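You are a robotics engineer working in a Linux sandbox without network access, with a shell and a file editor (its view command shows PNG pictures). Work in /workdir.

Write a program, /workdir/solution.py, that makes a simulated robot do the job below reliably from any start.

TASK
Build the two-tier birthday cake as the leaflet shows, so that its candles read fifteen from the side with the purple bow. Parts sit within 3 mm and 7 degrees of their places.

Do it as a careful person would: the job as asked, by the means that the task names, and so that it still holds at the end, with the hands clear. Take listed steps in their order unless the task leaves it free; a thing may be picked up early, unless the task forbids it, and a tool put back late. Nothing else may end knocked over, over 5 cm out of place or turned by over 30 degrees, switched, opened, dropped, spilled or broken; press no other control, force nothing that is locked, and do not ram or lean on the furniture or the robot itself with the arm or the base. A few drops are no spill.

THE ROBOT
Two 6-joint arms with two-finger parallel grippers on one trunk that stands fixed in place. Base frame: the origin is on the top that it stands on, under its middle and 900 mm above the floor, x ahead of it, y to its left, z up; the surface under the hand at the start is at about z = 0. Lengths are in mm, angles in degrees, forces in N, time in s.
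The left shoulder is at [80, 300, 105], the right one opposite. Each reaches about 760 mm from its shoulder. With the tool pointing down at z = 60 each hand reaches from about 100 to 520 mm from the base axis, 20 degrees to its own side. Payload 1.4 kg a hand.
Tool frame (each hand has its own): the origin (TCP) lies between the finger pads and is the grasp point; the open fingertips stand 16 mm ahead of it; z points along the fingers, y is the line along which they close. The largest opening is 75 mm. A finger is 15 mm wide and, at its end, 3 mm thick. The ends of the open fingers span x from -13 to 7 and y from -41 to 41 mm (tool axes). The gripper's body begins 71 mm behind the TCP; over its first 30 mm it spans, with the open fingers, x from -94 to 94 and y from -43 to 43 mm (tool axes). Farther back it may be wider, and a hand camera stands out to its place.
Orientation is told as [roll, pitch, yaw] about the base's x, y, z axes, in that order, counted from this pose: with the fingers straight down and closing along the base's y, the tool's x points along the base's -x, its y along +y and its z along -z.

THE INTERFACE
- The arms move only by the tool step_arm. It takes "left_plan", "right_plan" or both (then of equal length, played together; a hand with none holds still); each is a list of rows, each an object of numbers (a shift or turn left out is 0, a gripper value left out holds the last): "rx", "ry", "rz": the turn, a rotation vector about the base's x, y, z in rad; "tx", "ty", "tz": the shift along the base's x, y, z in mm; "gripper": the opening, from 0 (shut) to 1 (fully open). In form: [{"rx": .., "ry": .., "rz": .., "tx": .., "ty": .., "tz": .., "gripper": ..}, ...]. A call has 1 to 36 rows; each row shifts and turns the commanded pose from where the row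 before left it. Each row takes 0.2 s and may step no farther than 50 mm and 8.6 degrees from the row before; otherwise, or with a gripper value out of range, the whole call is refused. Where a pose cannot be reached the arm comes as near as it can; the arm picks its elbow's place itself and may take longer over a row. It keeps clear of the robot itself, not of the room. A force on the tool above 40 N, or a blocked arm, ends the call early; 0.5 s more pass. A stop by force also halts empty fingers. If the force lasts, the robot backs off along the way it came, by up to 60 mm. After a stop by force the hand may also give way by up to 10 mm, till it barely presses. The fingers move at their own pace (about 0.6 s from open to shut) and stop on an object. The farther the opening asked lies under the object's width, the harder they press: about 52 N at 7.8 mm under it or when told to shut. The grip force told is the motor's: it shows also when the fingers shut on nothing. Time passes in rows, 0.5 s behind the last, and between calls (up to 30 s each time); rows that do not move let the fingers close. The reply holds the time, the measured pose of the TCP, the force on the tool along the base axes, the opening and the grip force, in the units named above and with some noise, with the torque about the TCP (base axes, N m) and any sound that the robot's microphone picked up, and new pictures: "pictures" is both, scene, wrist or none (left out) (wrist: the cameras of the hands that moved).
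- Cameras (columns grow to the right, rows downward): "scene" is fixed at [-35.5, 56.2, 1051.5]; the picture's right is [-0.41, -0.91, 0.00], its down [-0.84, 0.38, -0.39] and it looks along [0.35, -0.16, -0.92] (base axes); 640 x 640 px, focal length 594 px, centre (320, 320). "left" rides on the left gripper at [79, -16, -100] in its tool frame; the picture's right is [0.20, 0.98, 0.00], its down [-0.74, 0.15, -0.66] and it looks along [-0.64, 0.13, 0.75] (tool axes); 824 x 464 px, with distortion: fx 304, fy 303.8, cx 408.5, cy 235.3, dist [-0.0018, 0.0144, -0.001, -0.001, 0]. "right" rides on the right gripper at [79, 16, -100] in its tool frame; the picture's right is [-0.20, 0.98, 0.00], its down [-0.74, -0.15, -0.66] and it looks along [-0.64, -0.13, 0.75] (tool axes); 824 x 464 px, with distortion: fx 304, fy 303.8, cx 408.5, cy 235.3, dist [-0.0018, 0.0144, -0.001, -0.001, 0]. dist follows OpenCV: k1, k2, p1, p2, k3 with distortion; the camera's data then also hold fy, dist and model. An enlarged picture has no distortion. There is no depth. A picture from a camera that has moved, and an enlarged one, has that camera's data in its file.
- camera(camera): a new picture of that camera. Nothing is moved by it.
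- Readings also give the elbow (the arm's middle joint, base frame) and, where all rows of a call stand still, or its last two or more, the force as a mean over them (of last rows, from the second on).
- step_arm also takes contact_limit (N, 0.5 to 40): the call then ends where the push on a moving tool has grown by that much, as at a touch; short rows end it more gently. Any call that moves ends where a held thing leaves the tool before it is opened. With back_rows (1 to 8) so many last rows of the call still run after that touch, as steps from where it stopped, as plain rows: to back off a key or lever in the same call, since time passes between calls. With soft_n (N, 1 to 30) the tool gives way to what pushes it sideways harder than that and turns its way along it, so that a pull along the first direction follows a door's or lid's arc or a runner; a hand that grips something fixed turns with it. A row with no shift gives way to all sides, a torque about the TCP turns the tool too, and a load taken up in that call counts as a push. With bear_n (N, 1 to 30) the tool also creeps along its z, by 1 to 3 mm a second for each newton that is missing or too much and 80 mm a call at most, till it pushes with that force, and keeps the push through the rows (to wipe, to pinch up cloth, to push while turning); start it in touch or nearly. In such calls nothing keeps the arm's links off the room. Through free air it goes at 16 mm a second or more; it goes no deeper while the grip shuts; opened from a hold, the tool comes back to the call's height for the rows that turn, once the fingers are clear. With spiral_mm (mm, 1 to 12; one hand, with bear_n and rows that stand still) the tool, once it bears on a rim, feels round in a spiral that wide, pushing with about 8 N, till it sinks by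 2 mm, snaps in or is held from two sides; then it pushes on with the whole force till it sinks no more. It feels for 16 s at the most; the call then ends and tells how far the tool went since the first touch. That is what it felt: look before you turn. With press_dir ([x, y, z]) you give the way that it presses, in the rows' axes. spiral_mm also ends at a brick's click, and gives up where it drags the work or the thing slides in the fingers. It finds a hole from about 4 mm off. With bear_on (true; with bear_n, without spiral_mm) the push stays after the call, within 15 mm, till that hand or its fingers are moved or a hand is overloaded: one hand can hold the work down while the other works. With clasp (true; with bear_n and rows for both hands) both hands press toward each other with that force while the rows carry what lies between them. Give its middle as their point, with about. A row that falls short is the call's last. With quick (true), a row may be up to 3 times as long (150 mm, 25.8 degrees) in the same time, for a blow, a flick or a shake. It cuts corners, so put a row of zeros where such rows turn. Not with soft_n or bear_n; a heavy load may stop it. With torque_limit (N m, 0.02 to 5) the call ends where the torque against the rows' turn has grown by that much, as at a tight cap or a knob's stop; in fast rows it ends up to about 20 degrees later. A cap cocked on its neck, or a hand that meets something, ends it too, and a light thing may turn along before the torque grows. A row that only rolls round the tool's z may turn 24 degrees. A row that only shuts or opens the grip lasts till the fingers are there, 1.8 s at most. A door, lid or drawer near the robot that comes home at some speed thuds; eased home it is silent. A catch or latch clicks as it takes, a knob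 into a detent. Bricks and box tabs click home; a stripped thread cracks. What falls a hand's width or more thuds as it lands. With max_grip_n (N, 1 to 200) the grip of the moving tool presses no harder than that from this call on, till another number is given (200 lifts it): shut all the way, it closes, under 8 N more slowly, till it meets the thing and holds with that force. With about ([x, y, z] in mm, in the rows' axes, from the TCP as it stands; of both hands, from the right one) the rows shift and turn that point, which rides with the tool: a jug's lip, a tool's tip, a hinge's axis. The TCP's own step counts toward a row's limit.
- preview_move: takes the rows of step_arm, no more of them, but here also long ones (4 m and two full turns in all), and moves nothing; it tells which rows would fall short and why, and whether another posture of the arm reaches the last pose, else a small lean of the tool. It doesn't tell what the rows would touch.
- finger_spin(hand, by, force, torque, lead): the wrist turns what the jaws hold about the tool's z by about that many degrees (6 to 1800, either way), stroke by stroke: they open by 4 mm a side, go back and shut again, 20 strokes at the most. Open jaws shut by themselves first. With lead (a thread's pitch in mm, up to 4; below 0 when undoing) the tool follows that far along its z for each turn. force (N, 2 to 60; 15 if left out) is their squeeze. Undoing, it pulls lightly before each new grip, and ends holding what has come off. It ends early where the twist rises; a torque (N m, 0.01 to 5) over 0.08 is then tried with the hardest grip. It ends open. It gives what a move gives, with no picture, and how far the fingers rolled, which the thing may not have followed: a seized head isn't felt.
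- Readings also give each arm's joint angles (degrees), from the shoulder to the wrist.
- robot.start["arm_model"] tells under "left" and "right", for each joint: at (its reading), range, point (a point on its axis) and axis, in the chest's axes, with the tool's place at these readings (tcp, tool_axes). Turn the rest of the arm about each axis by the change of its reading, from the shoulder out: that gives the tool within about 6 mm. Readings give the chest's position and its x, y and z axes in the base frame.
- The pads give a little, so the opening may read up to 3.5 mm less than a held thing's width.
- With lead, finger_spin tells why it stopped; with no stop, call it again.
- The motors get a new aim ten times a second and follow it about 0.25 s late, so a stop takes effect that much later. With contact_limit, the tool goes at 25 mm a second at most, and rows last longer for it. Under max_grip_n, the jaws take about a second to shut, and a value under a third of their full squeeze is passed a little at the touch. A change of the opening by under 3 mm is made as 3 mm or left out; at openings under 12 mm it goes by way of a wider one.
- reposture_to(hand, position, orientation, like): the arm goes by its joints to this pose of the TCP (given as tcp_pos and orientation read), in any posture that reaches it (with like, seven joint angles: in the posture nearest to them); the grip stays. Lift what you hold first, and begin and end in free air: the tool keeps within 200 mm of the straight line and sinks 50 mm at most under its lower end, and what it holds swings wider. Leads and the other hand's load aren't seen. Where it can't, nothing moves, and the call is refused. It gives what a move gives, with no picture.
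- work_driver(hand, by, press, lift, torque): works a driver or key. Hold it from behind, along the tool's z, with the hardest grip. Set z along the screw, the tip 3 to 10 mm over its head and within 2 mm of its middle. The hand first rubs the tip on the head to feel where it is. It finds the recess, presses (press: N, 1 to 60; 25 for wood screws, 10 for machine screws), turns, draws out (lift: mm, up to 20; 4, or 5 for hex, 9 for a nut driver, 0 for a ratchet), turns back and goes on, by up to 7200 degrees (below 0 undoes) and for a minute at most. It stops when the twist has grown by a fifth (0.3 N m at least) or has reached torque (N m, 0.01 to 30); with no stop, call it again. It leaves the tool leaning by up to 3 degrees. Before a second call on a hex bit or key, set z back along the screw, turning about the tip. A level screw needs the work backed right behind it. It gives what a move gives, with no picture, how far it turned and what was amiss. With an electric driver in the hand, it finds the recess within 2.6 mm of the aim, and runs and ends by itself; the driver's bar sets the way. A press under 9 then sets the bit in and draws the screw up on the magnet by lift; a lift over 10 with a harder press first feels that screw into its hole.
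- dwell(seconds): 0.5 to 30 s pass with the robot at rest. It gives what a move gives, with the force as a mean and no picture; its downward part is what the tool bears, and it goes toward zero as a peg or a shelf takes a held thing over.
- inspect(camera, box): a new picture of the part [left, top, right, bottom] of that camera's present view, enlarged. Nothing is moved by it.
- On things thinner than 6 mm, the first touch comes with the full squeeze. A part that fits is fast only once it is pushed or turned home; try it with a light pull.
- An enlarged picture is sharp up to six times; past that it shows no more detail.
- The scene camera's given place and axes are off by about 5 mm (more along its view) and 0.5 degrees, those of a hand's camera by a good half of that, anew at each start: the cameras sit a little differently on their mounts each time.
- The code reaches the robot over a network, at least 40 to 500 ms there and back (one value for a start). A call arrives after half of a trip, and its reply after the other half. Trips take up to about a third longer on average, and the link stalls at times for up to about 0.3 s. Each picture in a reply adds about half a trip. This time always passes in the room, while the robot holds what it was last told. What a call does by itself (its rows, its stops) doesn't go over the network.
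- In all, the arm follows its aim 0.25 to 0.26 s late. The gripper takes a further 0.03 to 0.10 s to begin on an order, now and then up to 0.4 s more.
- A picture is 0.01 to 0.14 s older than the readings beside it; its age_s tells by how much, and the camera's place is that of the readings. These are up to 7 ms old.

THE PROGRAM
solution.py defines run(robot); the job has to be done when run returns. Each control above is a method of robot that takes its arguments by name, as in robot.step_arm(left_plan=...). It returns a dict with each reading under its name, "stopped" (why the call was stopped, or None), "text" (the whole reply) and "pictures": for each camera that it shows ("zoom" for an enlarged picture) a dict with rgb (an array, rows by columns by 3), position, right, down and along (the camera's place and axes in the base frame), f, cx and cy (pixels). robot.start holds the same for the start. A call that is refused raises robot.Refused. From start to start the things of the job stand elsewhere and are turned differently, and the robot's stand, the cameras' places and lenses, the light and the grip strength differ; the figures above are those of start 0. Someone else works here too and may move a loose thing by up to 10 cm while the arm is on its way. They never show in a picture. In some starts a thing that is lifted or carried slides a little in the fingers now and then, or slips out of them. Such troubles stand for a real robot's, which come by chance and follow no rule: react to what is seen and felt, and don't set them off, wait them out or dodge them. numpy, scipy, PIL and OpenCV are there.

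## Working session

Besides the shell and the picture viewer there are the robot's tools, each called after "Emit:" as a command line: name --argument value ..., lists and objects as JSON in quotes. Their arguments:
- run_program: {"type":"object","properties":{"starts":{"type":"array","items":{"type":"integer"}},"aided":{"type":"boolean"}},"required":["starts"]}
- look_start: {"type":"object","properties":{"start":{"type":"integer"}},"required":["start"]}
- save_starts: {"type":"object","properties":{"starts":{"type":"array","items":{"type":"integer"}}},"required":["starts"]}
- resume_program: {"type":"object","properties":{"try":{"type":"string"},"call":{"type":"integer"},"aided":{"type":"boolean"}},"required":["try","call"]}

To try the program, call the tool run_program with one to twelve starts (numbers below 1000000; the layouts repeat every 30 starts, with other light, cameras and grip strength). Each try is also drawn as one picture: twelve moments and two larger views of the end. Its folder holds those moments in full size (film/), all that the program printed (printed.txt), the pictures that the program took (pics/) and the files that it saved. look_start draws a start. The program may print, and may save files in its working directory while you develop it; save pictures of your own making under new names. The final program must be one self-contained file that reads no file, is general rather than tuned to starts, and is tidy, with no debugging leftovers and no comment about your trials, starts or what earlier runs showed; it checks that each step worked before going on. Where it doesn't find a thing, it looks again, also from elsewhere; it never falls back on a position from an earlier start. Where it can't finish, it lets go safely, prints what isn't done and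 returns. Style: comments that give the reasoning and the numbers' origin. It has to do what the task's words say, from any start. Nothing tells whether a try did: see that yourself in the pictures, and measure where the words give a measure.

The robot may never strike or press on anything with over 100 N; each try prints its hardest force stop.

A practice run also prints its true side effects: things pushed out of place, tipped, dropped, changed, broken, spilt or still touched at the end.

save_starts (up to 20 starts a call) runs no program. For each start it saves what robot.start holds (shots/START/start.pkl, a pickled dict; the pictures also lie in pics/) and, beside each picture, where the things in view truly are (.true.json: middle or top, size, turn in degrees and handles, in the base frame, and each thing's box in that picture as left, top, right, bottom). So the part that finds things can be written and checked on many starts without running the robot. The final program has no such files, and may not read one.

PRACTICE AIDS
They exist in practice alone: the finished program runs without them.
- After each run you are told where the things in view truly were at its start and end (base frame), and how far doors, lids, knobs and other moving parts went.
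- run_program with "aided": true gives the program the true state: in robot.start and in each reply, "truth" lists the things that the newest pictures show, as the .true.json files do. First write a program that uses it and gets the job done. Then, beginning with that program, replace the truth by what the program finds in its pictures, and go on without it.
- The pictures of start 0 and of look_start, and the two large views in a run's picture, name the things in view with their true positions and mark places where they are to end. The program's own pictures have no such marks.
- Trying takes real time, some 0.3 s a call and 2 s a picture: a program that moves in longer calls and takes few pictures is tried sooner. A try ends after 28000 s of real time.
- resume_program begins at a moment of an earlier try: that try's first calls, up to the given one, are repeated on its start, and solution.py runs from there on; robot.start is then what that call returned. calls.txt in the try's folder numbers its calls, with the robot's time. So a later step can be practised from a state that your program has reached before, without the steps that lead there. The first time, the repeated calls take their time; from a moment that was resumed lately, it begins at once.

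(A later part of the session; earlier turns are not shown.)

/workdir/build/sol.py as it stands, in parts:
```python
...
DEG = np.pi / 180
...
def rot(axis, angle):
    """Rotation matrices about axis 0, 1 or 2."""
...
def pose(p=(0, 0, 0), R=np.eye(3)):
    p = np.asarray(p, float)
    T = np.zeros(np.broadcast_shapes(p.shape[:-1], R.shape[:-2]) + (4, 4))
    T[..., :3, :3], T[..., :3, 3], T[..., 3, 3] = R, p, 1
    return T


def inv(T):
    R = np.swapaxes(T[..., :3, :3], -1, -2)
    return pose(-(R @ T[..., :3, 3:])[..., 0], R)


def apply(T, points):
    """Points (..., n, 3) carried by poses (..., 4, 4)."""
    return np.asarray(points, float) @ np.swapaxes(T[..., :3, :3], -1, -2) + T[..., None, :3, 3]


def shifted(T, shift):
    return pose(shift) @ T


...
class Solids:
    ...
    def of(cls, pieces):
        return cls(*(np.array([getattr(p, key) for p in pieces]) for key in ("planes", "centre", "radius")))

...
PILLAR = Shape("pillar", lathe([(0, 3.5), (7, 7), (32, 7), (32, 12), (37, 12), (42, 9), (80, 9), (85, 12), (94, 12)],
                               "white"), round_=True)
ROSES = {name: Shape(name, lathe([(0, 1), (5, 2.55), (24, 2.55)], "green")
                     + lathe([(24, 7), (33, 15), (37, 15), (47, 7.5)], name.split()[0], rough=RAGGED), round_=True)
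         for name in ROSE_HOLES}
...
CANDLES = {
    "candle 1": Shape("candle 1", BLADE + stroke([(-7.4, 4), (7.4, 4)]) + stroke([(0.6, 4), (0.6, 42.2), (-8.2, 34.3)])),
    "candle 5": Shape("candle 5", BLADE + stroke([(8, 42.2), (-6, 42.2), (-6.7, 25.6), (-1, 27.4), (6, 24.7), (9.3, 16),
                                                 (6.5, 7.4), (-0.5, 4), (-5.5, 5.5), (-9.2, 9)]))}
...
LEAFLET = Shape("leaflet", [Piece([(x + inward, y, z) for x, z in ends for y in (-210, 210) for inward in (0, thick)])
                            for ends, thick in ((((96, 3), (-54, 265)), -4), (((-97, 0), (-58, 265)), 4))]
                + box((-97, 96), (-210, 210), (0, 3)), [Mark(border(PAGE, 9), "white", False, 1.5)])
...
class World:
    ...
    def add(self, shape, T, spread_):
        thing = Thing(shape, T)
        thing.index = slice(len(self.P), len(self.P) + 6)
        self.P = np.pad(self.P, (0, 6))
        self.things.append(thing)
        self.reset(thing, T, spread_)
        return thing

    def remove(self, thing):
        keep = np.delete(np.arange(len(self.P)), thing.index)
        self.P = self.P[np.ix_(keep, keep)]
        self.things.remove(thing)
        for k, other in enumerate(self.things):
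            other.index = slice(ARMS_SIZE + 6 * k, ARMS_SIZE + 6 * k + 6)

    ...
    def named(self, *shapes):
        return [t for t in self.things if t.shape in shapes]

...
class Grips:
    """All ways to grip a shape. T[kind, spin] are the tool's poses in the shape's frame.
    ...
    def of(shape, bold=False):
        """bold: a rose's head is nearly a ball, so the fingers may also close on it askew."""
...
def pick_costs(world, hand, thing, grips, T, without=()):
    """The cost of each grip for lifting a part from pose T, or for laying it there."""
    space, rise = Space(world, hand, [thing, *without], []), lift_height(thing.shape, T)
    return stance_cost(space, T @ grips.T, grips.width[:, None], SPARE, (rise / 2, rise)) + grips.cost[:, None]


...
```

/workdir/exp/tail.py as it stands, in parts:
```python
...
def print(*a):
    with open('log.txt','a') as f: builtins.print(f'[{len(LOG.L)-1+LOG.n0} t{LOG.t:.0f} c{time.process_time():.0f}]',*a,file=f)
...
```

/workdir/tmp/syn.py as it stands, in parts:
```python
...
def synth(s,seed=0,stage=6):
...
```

```bash
cd /workdir; cat > tmp/syn3.py <<'E'
import sys;sys.path.insert(0,'/workdir');sys.path.insert(0,'/workdir/tmp')
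from syn import *
for s,pos,tilt,name in ((1,(520,175,14),65,'red rose'),(23,(528,66,15),90,'pillar'),(0,(492,58,11),65,'red rose')):
    for yaw in ((21+90,21-90,21,201) if s==1 else (270,) if s==23 else (77+90,)):
      o=[]
      for d,ride in ((0,1),(20,1),(40,1),(40,.7),(40,0)):
        w=synth(s,0,4);sh=ROSES.get(name,PILLAR)
        for t in w.things[:]:
            if t.shape in (ROSES.values()) or t.shape is sh or t.shape in CANDLES.values(): w.remove(t)
        lf=w.named(LEAFLET)[0];lf.T=shifted(lf.T,np.array([0,-d,0]))
        T=pose(np.array(pos)-(0,d*ride*(s!=0),0),rot(2,yaw*DEG)@rot(1,tilt*DEG))@inv(sh.middle)
        T[2,3]+=(3 if s in(1,23) else 0)-apply(T,sh.corners)[:,2].min()
        t=w.add(sh,T,(1,1))
        o.append('%.0f'%pick_costs(w,'left',t,Grips.of(sh,True),T).min())
      print(s,yaw,o,flush=True)
E
python3 tmp/syn3.py; ls runs/053_start240/pics | tail -32 | tr '\n' ' '; ls shots/1 shots/1/pics
```

```text
1 111 ['inf', 'inf', 'inf', '14', '3']
1 -69 ['inf', 'inf', 'inf', '12', '9']
1 21 ['inf', '8', '8', '5', '5']
1 201 ['inf', 'inf', 'inf', 'inf', '4']
23 270 ['inf', 'inf', 'inf', '12', 'inf']
0 167 ['inf', 'inf', '11', '11', '11']
530_left.json 530_left.png 533_left.json 533_left.png 538_right.json 538_right.png 542_right.json 542_right.png 547_left.json 547_left.png 550_left.json 550_left.png 555_right.json 555_right.png 558_right.json 558_right.png 564_left.json 564_left.png 568_left.json 568_left.png 571_left.json 571_left.png 574_left.json 574_left.png 579_left.json 579_left.png 582_left.json 582_left.png 588_right.json 588_right.png 592_right.json 592_right.png shots/1:
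pics
start.pkl

shots/1/pics:
000_left.json
000_left.png
000_left.true.json
000_right.json
000_right.png
000_right.true.json
000_scene.json
000_scene.png
000_scene.true.json
```

```bash
cd /workdir; ls; wc -l src/*.py; cat exp/cap.py; cat src/e_take.py
```

```text
__pycache__
build
build.py
cal0.py
cal1.py
cm.py
dv.py
ed.py
exp
fitk.py
g0.py
jl.py
kin0.py
lg.py
log.txt
mont.py
pics
rect.py
rp.py
runs
shots
solution.py
src
src_bak_026
src_bak_027
src_bak_053
src_bak_1430
src_bak_1600
src_bak_2230
start0
surv.py
tmp
tr.py
   180 src/a_geo.py
   244 src/b_shapes.py
   461 src/c_vision.py
   347 src/d_find.py
   180 src/e_plan.py
   284 src/e_take.py
   309 src/f_move.py
   250 src/g_look.py
   135 src/g_put.py
   310 src/h_job.py
  2700 total
T_CAP=3500;WALL=time.time()+50*60
_se=Lookout.seek_everywhere;NSE=[0]
def se(self):
    NSE[0]+=1
    if NSE[0]>3: raise TimeoutError('too many searches')
    print('seek everywhere');return _se(self)
Lookout.seek_everywhere=se
_fill2=Job.fill
def fill2(self,*a):
    if time.time()>WALL: checkpoint(self);raise TimeoutError('wall cap')
    return _fill2(self,*a)
Job.fill=fill2
# ---------------------------------------------------------------- grips

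MASS = {SMALL_CAKE: 0.46, PILLAR: 0.02, CROWN: 0.03, **dict.fromkeys([*ROSES.values(), *CANDLES.values()], 0.01)}
# The heights above its seat at which a part is let go, enters its hole, and is brought by the free move.
# A candle leaves the fingers little room between the cake's top and the crown's head.
HEIGHTS = {SMALL_CAKE: (0, SMALL_PEG, SMALL_PEG + 18), PILLAR: (0, 32, 50), CROWN: (0, 40, 58),
           **dict.fromkeys(ROSES.values(), (0, 24, 42)), **dict.fromkeys(CANDLES.values(), (5, CANDLE_PEG, 30))}
ALL_ROUND = np.arange(0, 360, 10)
FACES, EDGES = (90, 270), (0, 180)
# Where a shape is gripped: the point (y, z) between the fingers, its width there, turns about its axis, and a cost.
STATIONS = {
    PILLAR: [((0, z), width, ALL_ROUND, cost) for z, width, cost in ((89, 24, 0), (68, 18, 0), (56, 18, 0.2), (16, 14, 1))],
    SMALL_CAKE: [((0, 85), 12, ALL_ROUND + 5, 0)],
    CROWN: [((0, z), width, ALL_ROUND, cost) for z, width, cost in ((52, 31, 0.5), (62, 36, 1), (24, 19.2, 0), (10, 19.2, 0.5))],
    **dict.fromkeys(ROSES.values(), [((0, 35), 30, ALL_ROUND, 0), ((0, 10), 5.1, ALL_ROUND, 1)]),
    CANDLES["candle 1"]: [((0, z), 12, FACES, cost) for z, cost in ((22, 0.5), (29, 0.5), (42, 0), (57, 0.3))]
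    + [((-3.8, 52), 17, EDGES, 1), ((0, 22), 23, EDGES, 1.5), ((0, 8), 3.6, FACES, 1.5), ((0, 8), 10, EDGES, 2)],
    CANDLES["candle 5"]: [((0, z), 12, FACES, cost) for z, cost in ((22, 0.5), (29, 0.5), (43, 0), (59, 0.3))]
    + [((0.6, 58), 23, EDGES, 1.5), ((0, 31), 26.7, EDGES, 1), ((0, 8), 3.6, FACES, 1.5), ((0, 8), 10, EDGES, 2)]}
SPARE = 14           # by so much the fingers open wider than the part: twice the hand's error, on each side
LET_GO = 7           # and by so much to let go of it
FORK = 10            # the opening with which the fingertips push a part
BACK = 35            # the straight way in and out: the fingertips' 16 mm and the widest part's half
HANDOVER_COST = 4.0  # about that of a grip with 2 mm of room: a hand-over is one more thing that may fail


class Grips:
    """All ways to grip a shape. T[kind, spin] are the tool's poses in the shape's frame.

    Only a round shape has more than one spin: it may be put down at another than it was taken.
    """

    def __init__(self, T, width, cost):
        self.T, self.width, self.cost = np.array(T), np.array(width, float), np.array(cost, float)

    @staticmethod
    @functools.cache
    def of(shape, bold=False):
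        """bold: a rose's head is nearly a ball, so the fingers may also close on it askew."""
        rows = []
        for (point, width, spins, cost), lean, back, skew in itertools.product(
                STATIONS[shape], range(-170, 181, 10), (2, 10), (0, -20, 20, -40, 40, -60, 60)):
            if skew and not (bold and shape in ROSES.values() and width > 10 and back > 2 and 30 <= abs(lean) <= 150):
                continue
            turn = rot(2, np.array(spins) * DEG) @ rot(1, lean * DEG) @ TOOL_DOWN @ rot(2, skew * DEG)
            T = pose((0, *point), turn) @ pose((1.5, 0, -back))
            # The fingers must shut on this station first, and pass the rest of the shape on their way in.
            shut = shape.solids.gap(*hand_spheres("left", shifted(T[0], np.outer((0, 2, -2), UP)), width)).min(1)
            way_in = T[0] @ pose(np.outer(range(0, -BACK, -7), UP))
            if shut[0] > -0.8 and shape.solids.gap(*hand_spheres("left", way_in, width + SPARE)).min() > 3:
                # The small cake hangs safest where its dowel lies along the fingers.
                cost += back / 16 + abs(skew) / 20 + (lean / 25) ** 2 * (shape is SMALL_CAKE)
                # A digit's outline has steps, and a finger that is 2 mm off may close on the wrong one.
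                cost += 4 * (shape in CANDLES.values() and shut.min() < -0.8)
                rows += [(T, width, cost)] if shape.round else [(t[None], width, cost) for t in T]
        return Grips(*zip(*rows))

    @classmethod
    def present(cls, thing, width):
        """The grip that a part is held with. The holes' play lets it go in leaning by 3 degrees."""
        spins = rot(2, ALL_ROUND * DEG if thing.shape.round else np.zeros(1))
        leans = [np.eye(3)] + [rot(2, a) @ rot(0, 3 * DEG) @ rot(2, -a) for a in np.arange(0, 360, 60) * DEG]
        rows = [(pose(R=lean @ twist @ spins) @ inv(thing.T), width, (k > 0) + cost)
                for k, lean in enumerate(leans) for twist, cost in twists(thing.shape)]
        return cls(*zip(*rows))

    @functools.cache
    def giving(self, hand, kind):
        """The cost of each kind of grip for a hand from which the other is to take the part with this kind."""
        return crowding(hand, self.T, self.width + LET_GO, self.T[kind, 0], self.width[kind], SPARE).min(1)


def twists(shape):
    """The turns with which a part goes into its seat, and their costs: a slot has play for 4 degrees."""
    return [(rot(2, a * DEG), abs(a) / 3) for a in ((0, 4, -4) if shape in CANDLES.values() else (0,))]


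def tightness(gap):
    """The cost of a gap: nothing at 12 mm, 4 at 2 mm and 10 where it grazes."""
    return np.where(gap > GRAZE, 4 * ((12 - np.clip(gap, GRAZE, 12)) / 10) ** 3, np.inf)


def stance_cost(space, tool, width, spare, rises):
    """The cost of tool poses (..., 4, 4) that are entered along the fingers and left upward, or the reverse."""
    shape, tool = tool.shape[:-2], tool.reshape(-1, 4, 4)
    width, alive, cost = np.broadcast_to(width, shape).ravel(), np.arange(len(tool)), np.full(len(tool), np.inf)
    gap, room = np.full(len(tool), 12.0), np.full(len(tool), 14 * DEG)
    for back, rise in [(0, 0), (BACK, 0), (BACK / 2, 0)] + [(0, rise) for rise in rises]:
        q = space.joints(shifted(tool[alive] @ pose((0, 0, -back)), rise * UP))
        gap[alive] = np.minimum(gap[alive], space.gap(q, width[alive] + spare * (rise == 0), 12))
        room[alive] = np.minimum(room[alive], joint_room(q))
        alive = alive[gap[alive] > GRAZE]
    cost[alive] = (tightness(gap) + 5 * (1 - room / (14 * DEG)) ** 2)[alive]
    return cost.reshape(shape)


def lift_height(shape, T):
    """How far a part has to be lifted straight up: a standing one may stick in a hole as deep as its peg."""
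    return 18 + HEIGHTS[shape][1] if T[2, 2] > 0.9 else 4


def pick_costs(world, hand, thing, grips, T, without=()):
    """The cost of each grip for lifting a part from pose T, or for laying it there."""
    space, rise = Space(world, hand, [thing, *without], []), lift_height(thing.shape, T)
    return stance_cost(space, T @ grips.T, grips.width[:, None], SPARE, (rise / 2, rise)) + grips.cost[:, None]


def place_costs(world, hand, shape, grips, seat, extra=()):
    """The cost of each grip for lowering a part into its seat."""
    space = Space(world, hand, [t for t in world.things if t.hand], list(extra))
    low, depth, hover = HEIGHTS[shape]
    space.load, tool = MASS[shape], shifted(seat, low * UP) @ grips.T
    # A push along the fingers is steadiest, and the camera sees the peg best from the side.
    eye = unit(apply(tool, CAMERA[hand][None, :3, 3])[..., 0, :] - seat[:3, 3])
    # The small cake springs back along the fingers' line when it is let go. Unless that is a
    # diagonal of its four pegs, it twists itself off the pillars.
    askew = np.arctan2(grips.T[..., 1, 1], grips.T[..., 0, 1]) / DEG % 90 - 45
    return (stance_cost(space, tool, grips.width[:, None], LET_GO, (depth / 2 + 4, hover - low))
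            + 1.2 * (1 + tool[..., 2, 2]) + np.abs(eye[..., 2]) ** 4 + grips.cost[:, None]
            + np.minimum((askew / 3) ** 2, 30) * (shape is SMALL_CAKE))


def crowding(hand, tools, widths, other, width, spare):
    """The cost of a hand's grips on a part that the other hand has with the grip `other`."""
    solids = Solids.join([gripper_solids(OTHER[hand], width + wider).at(other @ pose((0, 0, -back)))
                          for wider, back in ((0, 0), (spare, 0), (spare, 20))])
    gap = np.full(tools.shape[:2], 14.0)
    for back in (0, 15, 30):
        alive = np.nonzero(gap > 2)
        spheres = hand_spheres(hand, tools[alive] @ pose((0, 0, -back)), widths[alive[0]])
        gap[alive] = np.minimum(gap[alive], solids.gap(*spheres, 14).min(-1))
    # Both arms' errors add up here, so the gap counts as 2 mm less.
    return tightness(np.where(gap > 2, gap - 2, -np.inf))


def ways_on(world, shape, grips, seat):
    """Yields the cost of getting a part to its seat, for each hand and each kind of grip.

    At first without a hand-over, then with one more allowed each time.
    """
    costs = {hand: np.min([place_costs(world, hand, shape, grips, seat @ pose(R=twist)).min(1) + cost
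                           for twist, cost in twists(shape)], axis=0) for hand in HANDS}
    yield costs
    # Grips much like one that was tried tell little that is new; on a candle, though, every mm counts.
    most, alike = (10, 19) if shape.round else (120, 1)
    marks = apply(grips.T[:, 0], [(0, 0, 0), (0, 0, -40), (0, 30, 0)])
    for _ in range(0 if shape is SMALL_CAKE else 3):
        before, costs = costs, dict(costs)
        for hand in HANDS:
            left = before[OTHER[hand]].copy()
            for _ in range(most):
                k = left.argmin()
                if left[k] == np.inf:
                    break
                costs[hand] = np.minimum(costs[hand], left[k] + HANDOVER_COST + grips.giving(hand, k) + grips.cost)
                left[np.linalg.norm(marks - marks[k], axis=-1).max(1) < alike] = np.inf
        yield costs


class Plan:
    """The next thing to do with a part: which hand is to grip it how, and where it is to be then."""

    def __init__(self, cost=np.inf, thing=None, hand=None, grip=None, width=None, at=None):
        self.cost, self.thing, self.hand, self.grip, self.width, self.at = cost, thing, hand, grip, width, at


def cheapest(plans):
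    return min(plans, key=lambda plan: plan.cost, default=Plan())


def best_grip(thing, hand, grips, costs, at=None):
    kind, spin = np.unravel_index(costs.argmin(), costs.shape)
    return Plan(costs[kind, spin], thing, hand, grips.T[kind, spin], grips.width[kind], at)


def plan_pick(world, things, seat, bold=False):
    """The best part and grip to begin the way to a seat with.

    bold: with grips askew too, and nudging other loose parts that lie in the fingers' way.
    """
    shape, best = things[0].shape, Plan()
    grips = Grips.of(shape, bold)
    picks = {(thing, hand): pick_costs(world, hand, thing, grips, thing.T) for thing in things for hand in HANDS}
    if bold:
        light = [t for t in world.things if t.shape in MASS and t.shape is not SMALL_CAKE and t.T[2, 3] < BIG_TOP / 2]
        picks = {(thing, hand): np.minimum(costs, pick_costs(world, hand, thing, grips, thing.T, light) + 8)
                 for (thing, hand), costs in picks.items()}
    least = min(costs.min() for costs in picks.values())
    for count, onward in enumerate(ways_on(world, shape, grips, seat)):
        best = cheapest(best_grip(thing, hand, grips, costs + onward[hand][:, None]) for (thing, hand), costs in picks.items())
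        if best.cost <= least + min(costs.min() for costs in onward.values()) + (count + 1) * (HANDOVER_COST + 1):
            break
    if shape is not SMALL_CAKE:
        return best
    # The small cake is too heavy to hand over, but it fits its stand at each quarter turn.
    for quarters in (1, 2, 3):
        turned = things[0].T @ pose(R=rot(2, quarters * np.pi / 2))
        there = {hand: pick_costs(world, hand, things[0], grips, turned) for hand in HANDS}
        then = HANDOVER_COST + min((there[hand] + onward[hand][:, None]).min() for hand in HANDS)
        best = cheapest([best] + [best_grip(things[0], hand, grips, picks[things[0], hand] + there[hand] + then, turned)
                                  for hand in HANDS])
    return best


def plan_meeting(world, thing, grips, onward):
    """Where the hands best meet, and how the other one takes the part, given its costs from there on."""
    giver, taker, rng, best = thing.hand, OTHER[thing.hand], world.rng, Plan()
    given, width = inv(thing.T), world.arms[giver].width + 2
    kinds = np.flatnonzero(np.isfinite(onward))
    costs = (crowding(taker, grips.T[kinds], grips.width[kinds] + SPARE, given, width, LET_GO)
             + onward[kinds, None] + HANDOVER_COST)
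    # The hands meet over the table's middle, in one of many random poses that suit both arms.
    spaces = {hand: Space(world, hand, [thing], []) for hand in HANDS}
    meetings = pose(rng.uniform((180, -260, 110), (430, 260, 380), (6000, 3)), Rotation.random(6000, random_state=rng).as_matrix())
    q = spaces[giver].joints(meetings @ given)
    meetings = meetings[(joint_room(q) > 8 * DEG) & (Space(world, giver, others=[]).gap(q, width) > MARGIN)]
    for k in np.argsort((costs + rng.uniform(0, 0.7, costs.shape)).ravel())[:60]:
        kind, spin = kinds[k // costs.shape[1]], k % costs.shape[1]
        cost, grip, wide = costs.ravel()[k], grips.T[kind, spin], grips.width[kind]
        if cost >= best.cost:
            continue
        at = meetings[joint_room(spaces[taker].joints(meetings @ grip)) > 8 * DEG][:40]
        extra = (stance_cost(spaces[giver], at @ given, width, LET_GO, ()) + at[:, 2, 3] / 300
                 + stance_cost(spaces[taker], at @ grip, wide, SPARE, ()))
        for i in np.argsort(extra)[:3]:
            if cost + extra[i] < best.cost:
                arm = world.arm_solids(giver, ArmState(spaces[giver].joints(at[i] @ given), 0, width))
                if Space(world, taker, [thing], [arm]).gap(spaces[taker].joints(at[i, None] @ grip), wide)[0] > 1:
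                    best = Plan(cost + extra[i], thing, taker, grip, wide, at[i])
    return best


def plan_held(world, thing, seat):
    """What to do with a held part: the grip as it is to stand on the seat, or a hand-over."""
    held, grips = Grips.present(thing, world.arms[thing.hand].width + 2), Grips.of(thing.shape)
    best = best_grip(thing, thing.hand, held, place_costs(world, thing.hand, thing.shape, held, seat))
    if thing.shape is not SMALL_CAKE and best.cost > 2 * HANDOVER_COST:
        for count, onward in enumerate(ways_on(world, thing.shape, grips, seat)):
            best = cheapest([best, plan_meeting(world, thing, grips, onward[OTHER[thing.hand]])])
            if best.cost < (count + 4) * HANDOVER_COST:
                break
    return best


def plan_nudge(world, thing):
    """A stroke of the fingertips that pushes a cornered part into the open.

    Gives the hand and the tool's poses at the stroke's ends; or None.
    """
    rng, count, corners = world.rng, 12000, apply(thing.T, thing.shape.corners)
    middle, floor = corners.mean(0), corners[:, 2].min()
    heading, side = rng.uniform(0, 2 * np.pi, (2, count))
    way = np.c_[np.cos(heading), np.sin(heading), np.zeros(count)]
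    ahead = middle + way * rng.uniform(25, 70, (count, 1))
    # The fingers stand across the way like a fork, from which a round part does not roll off.
    turns = (rot(2, side) @ rot(1, rng.uniform(0, 1.1, count))
             @ rot(2, heading - side + rng.integers(2, size=count) * np.pi + rng.normal(0, 0.4, count)) @ TOOL_DOWN)
    start = pose(middle - way * (((middle - corners) @ way.T).max(0)[:, None] + 9), turns)
    start[:, 2, 3] = max(floor, 0) + 9
    start = start @ pose((-2, 0, -16))
    end = shifted(start, ahead - middle + 9 * way)
    options = []
    for hand in HANDS:
        space = Space(world, hand, [thing], [])
        free = np.flatnonzero(space.solids.gap(np.linspace(middle, ahead, 4)[1:] + 4 * UP, 12).min(0) > 0)
        cost = stance_cost(Space(world, hand, others=[]), start[free], FORK, 0, ())
        free, cost = free[cost < np.inf], cost[cost < np.inf]
        cost += sum(stance_cost(space, T, FORK, 0, ()) for T in (end[free], (start[free] + end[free]) / 2))
        # The best place is one with room above it, and near to the robot.
        cost += np.linalg.norm(ahead[free], axis=1) / 20 - space.solids.gap(ahead[free] + 90 * UP, 0, 80).clip(max=80) / 3
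        options += [(c, hand, start[k], end[k]) for c, k in zip(cost, free) if c < np.inf]
    return min(options, key=lambda option: option[0])[1:] if options else None


def resting_place(world, thing):
    """A pose just above a free spot of the table, at which the hand can let a part go; or None."""
    hand, rng, count = thing.hand, world.rng, 600
    turns = rot(2, rng.uniform(0, 2 * np.pi, count)) @ rot(1, rng.uniform(0, 1.2, count)) @ rot(2, rng.uniform(0, 2 * np.pi, count))
    T = pose(rng.uniform((200, -350, 0), (500, 300, 0), (count, 3)), turns @ TOOL_DOWN @ thing.T[:3, :3])
    T[:, 2, 3] = 3 - apply(T, thing.shape.corners)[..., 2].min(1)
    space, middle = Space(world, hand, [thing], []), (T @ thing.shape.middle)[:, :3, 3]
    cost = (stance_cost(space, T @ inv(thing.T), world.arms[hand].width, SPARE, (20, 40)) + middle[:, 2] / 5
            + tightness(space.solids.gap(middle, thing.shape.radius + 10)))
    return T[cost.argmin()] if cost.min() < np.inf else None
```

```bash
cd /workdir; cat src/h_job.py
```

```text
# ---------------------------------------------------------------- the job

TRIES = 12           # for each place


class Place:
    """Where a part belongs: at a pose in the frame of one of the cakes, in a step of the leaflet."""

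    def __init__(self, step, shape, base, *position):
        self.step, self.shape, self.base, self.local = step, shape, base, pose(position)
        self.thing = None


class Job:
    def __init__(self, robot):
        self.rig = Rig(robot)
        self.world, self.arms, self.eyes = self.rig.world, self.rig.arms, Lookout(self.rig)
        self.aim = None          # the place that the part in hand is meant for
        self.places = [
            *(Place(2, PILLAR, BIG_CAKE, x, y, BIG_TOP - 32) for x, y in PILLAR_HOLES),
            *(Place(3, ROSES[name], BIG_CAKE, x, y, BIG_TOP - 24) for name, holes in ROSE_HOLES.items() for x, y in holes),
            Place(4, SMALL_CAKE, BIG_CAKE, 0, 0, BIG_TOP + 62 - SMALL_PEG),
            Place(5, CROWN, SMALL_CAKE, 0, 0, SMALL_TOP),
            *(Place(6, CANDLES[name], SMALL_CAKE, x, y, SMALL_TOP - CANDLE_PEG) for name, (x, y) in SLOTS.items())]

    def base(self, place):
        return self.world.named(place.base)[0]

    def seat(self, place):
        return self.base(place).T @ place.local

    def sits(self, place, thing):
        """Whether a part is measured to be in a place: the task's limits, and half a mm for the measuring."""
        off = inv(self.seat(place) @ thing.shape.middle) @ self.world.where(thing) @ thing.shape.middle
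        turn = angle_between(off[:3, 2], UP) if thing.shape.round else np.linalg.norm(to_twist(off)[3:])
        return np.linalg.norm(off[:2, 3]) < 3.5 and abs(off[2, 3]) < 3 and turn < 7 * DEG

    def loose(self, shape):
        return [t for t in self.world.named(shape) if t not in [place.thing for place in self.places]]

    # -- gripping

    def take(self, plan):
        """Grips a part where it lies, or from the other hand."""
        thing, hand, giver, arm = plan.thing, plan.hand, plan.thing.hand, self.arms[plan.hand]

        def tool(back):
            return self.world.where(thing) @ plan.grip @ pose((0, 0, -back))

        self.rig.go(hand, self.world.readings_for(hand, tool(BACK)), plan.width + SPARE, ask=giver is None)
        outside = arm.tool
        try:
            for back in (BACK / 2, 0):
                self.confirm(plan, first=back > 0)
                arm.slide(tool(back), plan.width + SPARE)
                arm.settle(tool(back), np.zeros(3), np.diag([1, 1, 0.7, 25, 25, 25]), 2.5 if back else 1.5, 3)
            arm.shut_gently() if thing.shape is SMALL_CAKE else arm.shut()
            if not (arm.holds() and plan.width - 7 < arm.state.width < plan.width + 6):
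                self.world.shunned[hand].append(arm.state.q)
                raise Astray(thing, f"the fingers missed the {thing.shape.name}")
        except Setback:
            arm.open_to(plan.width + SPARE)
            arm.slide(outside, anyhow=True)
            raise
        self.world.hand_to(thing, hand)
        self.withdraw(giver) if giver else self.lift(thing)
        self.gauge(thing)

    def lift(self, thing):
        """Lifts a part just gripped. If that is stopped, the part is put back, to be gripped anew."""
        arm, stood = self.arms[thing.hand], self.world.where(thing)
        height = lift_height(thing.shape, stood)
        goals = shifted(arm.tool, max(height, 18) * UP)[None]
        if height < 18:
            # A lying part may also leave the way the fingers came: there may be no room above, or no reach.
            goals = np.array([goals[0], shifted(arm.tool @ pose((0, 0, -BACK)), height * UP)])
        try:
            arm.slide(goals[self.rig.space(thing.hand).gap(arm.readings_for(goals), arm.state.width, 4).clip(max=4).argmax()])
        except Setback:
            if arm.holds():
                with contextlib.suppress(Setback):
                    arm.slide(stood @ inv(thing.T), step=5, anyhow=True)
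                self.let_go(thing)
                self.world.reset(thing, stood, (2, 4))
            raise

    def confirm(self, plan, first):
        """Checks from close by that a part is as the plan has it, and that the grip still has room."""
        thing = plan.thing
        if thing.hand:
            self.eyes.gauge(thing, [plan.hand, thing.hand][:1 + first], (0.7, 2) if first else (0.2, 0.5))
            return
        before = thing.T
        if self.eyes.look(plan.hand, thing)[0] < (FITS_WELL if first and not thing.sought else FITS):
            raise Astray(thing, f"the {thing.shape.name} is not as it was")
        space, tools = Space(self.world, plan.hand, [thing], []), np.array([before, thing.T]) @ plan.grip
        was, now = space.gap(space.joints(tools), plan.width + SPARE)
        if now < min(was, 0) - 3:
            raise Setback(f"the {thing.shape.name} calls for another grip")

    def gauge(self, thing):
        """Makes sure of a part's pose in the hand; where the hand's own camera cannot, the other helps."""
        hand, eyes, colours = thing.hand, [], set(thing.shape.samples)
        if self.eyes.gauge(thing, [hand], (1.5, 4)) >= colours:
            return
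        for _ in range(3):
            eyes.append(self.world.camera(self.rig.views[-1 - bool(eyes)])[:3, 3])
            seen = self.eyes.view_from(OTHER[hand], apply(self.world.where(thing), thing.shape.skin), eyes, without=[thing], rise=(5, 60))
            found = self.eyes.gauge(thing, [OTHER[hand]] * seen + [hand], (1.5, 4))
            # Where the other hand does not get to, what could be checked has to do for now.
            if found >= colours or found and not seen:
                return
        if found:
            return
        self.lay_down(thing)
        raise Astray(thing, f"the {thing.shape.name} could not be made out in the hand")

    def withdraw(self, hand):
        """Eases the arm, so that it does not spring, opens the fingers and backs them out."""
        arm = self.arms[hand]
        for move in (lambda: arm.shift_joints(np.zeros(6)), lambda: arm.open_to(arm.state.width + LET_GO + 2),
                     lambda: arm.slide(arm.tool @ pose((0, 0, -BACK)), anyhow=True)):
            with contextlib.suppress(Setback):
                move()

    def let_go(self, thing):
        hand = thing.hand
        self.world.hand_to(thing, None)
        self.withdraw(hand)

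    def set_down(self, thing, T):
        hand, arm = thing.hand, self.arms[thing.hand]
        self.rig.go(hand, self.world.readings_for(hand, shifted(T, 26 * UP) @ inv(thing.T), arm.load))
        self.eyes.gauge(thing, [hand], (1, 2))
        for height in (12, -2):
            arm.slide(shifted(T, height * UP) @ inv(thing.T), step=5)
            arm.settle(shifted(T, height * UP) @ inv(thing.T), thing.T[:3, 3], np.diag([1, 1, 0.1, 40, 40, 40]), 2.5, 3 * (height > 0))
        self.let_go(thing)
        self.world.reset(thing, T, (3, 3, 1, 1, 1, 4))
        self.eyes.look(hand, thing)

    def lay_down(self, thing):
        """Frees the hand: the small cake goes back where it stood, any other part onto the bare table."""
        T = thing.stood if thing.shape is SMALL_CAKE else resting_place(self.world, thing)
        if T is None:
            raise Setback(f"no room to lay the {thing.shape.name} down")
        self.set_down(thing, T)

    def nudge(self, thing):
        """Pushes a part that no grip suits to where there is more room."""
        if (stroke := plan_nudge(self.world, thing)) is None:
            return
        (hand, start, end), arm = stroke, self.arms[stroke[0]]
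        self.rig.go(hand, self.world.readings_for(hand, start @ pose((0, 0, -BACK))), FORK)
        self.eyes.look(hand)
        with contextlib.suppress(Setback):
            arm.slide(shifted(start, 4 * UP))
            arm.settle(start, np.array([0, 0, 16]), np.diag([1, 1, 1, 25, 25, 25]), 2, 3)
            arm.slide(end, step=5)
            thing.T = shifted(thing.T, 0.7 * (end - start)[:3, 3])
        arm.slide(arm.tool @ pose((0, 0, -BACK)), anyhow=True)

    # -- placing

    def put(self, plan, place):
        """Fits a held part into its seat, lets it go, and checks that it sits."""
        thing, hand, base = plan.thing, plan.hand, self.base(place)
        Fitting(self.eyes, plan, base, place.local).run()
        self.let_go(thing)
        # Let go, the part drops home and rights itself; the small cake may also stay up on the pillars.
        T = self.seat(place) @ pose(R=rot(2, to_twist(inv(self.seat(place)) @ thing.T)[5] * thing.shape.round))
        if thing.shape is SMALL_CAKE:
            self.world.reset(thing, shifted(T, 3 * UP), (1.5, 1.5, 4, 3, 3, 2))
        else:
            self.world.reset(thing, T, (1, 1, 3, 2, 2, 2))
        shares = [self.eyes.look(camera, base, thing)[1] for camera in (OTHER[hand], hand)]
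        if not (np.min(shares) >= FITS and self.sits(place, thing)):
            # One view tells little of depth, and taking a part out again has its own risks.
            self.world.loosen(thing, (2, 3))
            shares += [share for share, in self.eyes.look_round([thing], 3, rise=(15, 50))]
        if np.greater_equal(shares, FITS).sum() <= np.less(shares, FITS).sum():
            raise Astray(thing, f"the {thing.shape.name} is not seen in its place")
        if not self.sits(place, thing):
            raise Setback(f"the {thing.shape.name} does not sit right")

    def carry(self, thing, place):
        """Gets a held part into its place, from hand to hand if need be."""
        for _ in range(5):
            plan = plan_held(self.world, thing, self.seat(place))
            if plan.cost == np.inf:
                break
            if plan.at is None:
                return self.put(plan, place)
            self.rig.go(thing.hand, self.world.readings_for(thing.hand, plan.at @ inv(thing.T)))
            self.take(plan)
        self.lay_down(thing)
        raise Astray(thing, f"the {thing.shape.name} could not be got to its place with that grip")

    def hardest_first(self, places):
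        """A place that its neighbours would make hard to reach is filled before them."""
        def cost(place):
            others = [p.shape.solids.at(self.seat(p)) for p in places if p is not place]
            return min(place_costs(self.world, hand, place.shape, Grips.of(place.shape), self.seat(place), others).min()
                       for hand in HANDS)

        return sorted(places, key=cost, reverse=True) if len(places) > 1 else places

    def fetch(self, places):
        """Picks up a part for one of these places."""
        known = [place for place in self.hardest_first(places) if self.loose(place.shape)]
        if not known:
            return self.eyes.seek_everywhere()
        options = []
        for bold, place in itertools.product((False, True), known):
            options.append((plan_pick(self.world, self.loose(place.shape), self.seat(place), bold), place))
            if options[-1][0].cost < 5 * HANDOVER_COST:
                break
        plan, place = min(options, key=lambda option: option[0].cost)
        if plan.cost == np.inf:
            self.world.shunned, thing = {hand: [] for hand in HANDS}, self.loose(place.shape)[0]
            if thing.sought and thing.T[2, 2] < 0.9:
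                self.nudge(thing)
            raise Astray(thing, f"no grip suits the {place.shape.name}")
        if plan.thing.score < SURE and not plan.thing.sought:
            return self.eyes.seek(plan.thing)
        self.aim, plan.thing.stood = place, plan.thing.T
        self.take(plan)
        if plan.at is not None:
            self.set_down(plan.thing, plan.at)

    def fill(self, places):
        """One attempt to fill one of these places, from whatever state the last one left."""
        held = [t for t in self.world.things if t.hand]
        if not held:
            self.fetch(places)
        for thing in [t for t in self.world.things if t.hand]:
            self.carry(thing, self.aim)

    def recover(self, setback):
        """Makes the model true again after a setback."""
        lost = [setback.thing] if isinstance(setback, Astray) and not setback.thing.hand else []
        for thing in [t for t in self.world.things if t.hand]:
            self.arms[thing.hand].send(np.zeros((3, 6)))
            if not self.arms[thing.hand].holds():
                self.world.hand_to(thing, None)
                lost.append(thing)
        for thing in lost:
            self.eyes.seek(thing)

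    def open_places(self):
        """The places still to be filled in the first unfinished step of the leaflet."""
        for step in sorted({place.step for place in self.places}):
            places = [place for place in self.places if place.step == step]
            for place in places:
                if place.thing not in self.world.things:
                    place.thing = next((t for t in self.loose(place.shape) if not t.hand and self.sits(place, t)), None)
                    if place.thing:
                        self.world.shunned = {hand: [] for hand in HANDS}
            if not all(place.thing for place in places):
                return [place for place in places if not place.thing]
        return []

    def review(self):
        """Looks at the finished cake from several sides. A part that no view finds in its place is sought anew."""
        places = [place for place in self.places if place.shape is not PILLAR]
        for place in places:
            self.world.loosen(place.thing, (1, 2))
        shares = self.eyes.look_round([place.thing for place in places], 4, distance=(230, 330), rise=(10, 45))
        for place, seen in zip(places, np.transpose(shares)):
            if (seen < FITS).sum() > 1 and not (seen >= FITS).any() or not self.sits(place, place.thing):
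                raise Astray(place.thing, f"the {place.shape.name} has not stayed in its place")

    def build(self):
        """Works through the leaflet; tells whether all is done."""
        tries = collections.Counter()
        while True:
            places = self.open_places()
            state = sum(place.thing is not None for place in self.places)
            tries[state] += 1
            if tries[state] > TRIES:
                return False
            try:
                if not places:
                    self.review()
                    return True
                self.fill(places)
            except Setback as setback:
                print(setback)
                with contextlib.suppress(Setback):
                    self.recover(setback)

    def stand_clear(self):
        for thing in [t for t in self.world.things if t.hand] * 3:
            with contextlib.suppress(Setback):
                if thing.hand:
                    self.lay_down(thing)
        self.rig.stand_back()


def run(robot):
    job = Job(robot)
    try:
        job.eyes.survey()
    except Setback as setback:
        print(f"Nothing is built: {setback}.")
        return
    done = job.build()
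    job.stand_clear()
    missing = [place.shape.name for place in job.places if place.thing not in job.world.things]
    print("The cake is built." if done else f"Not done: {', '.join(missing) or 'the last check'}.")
```

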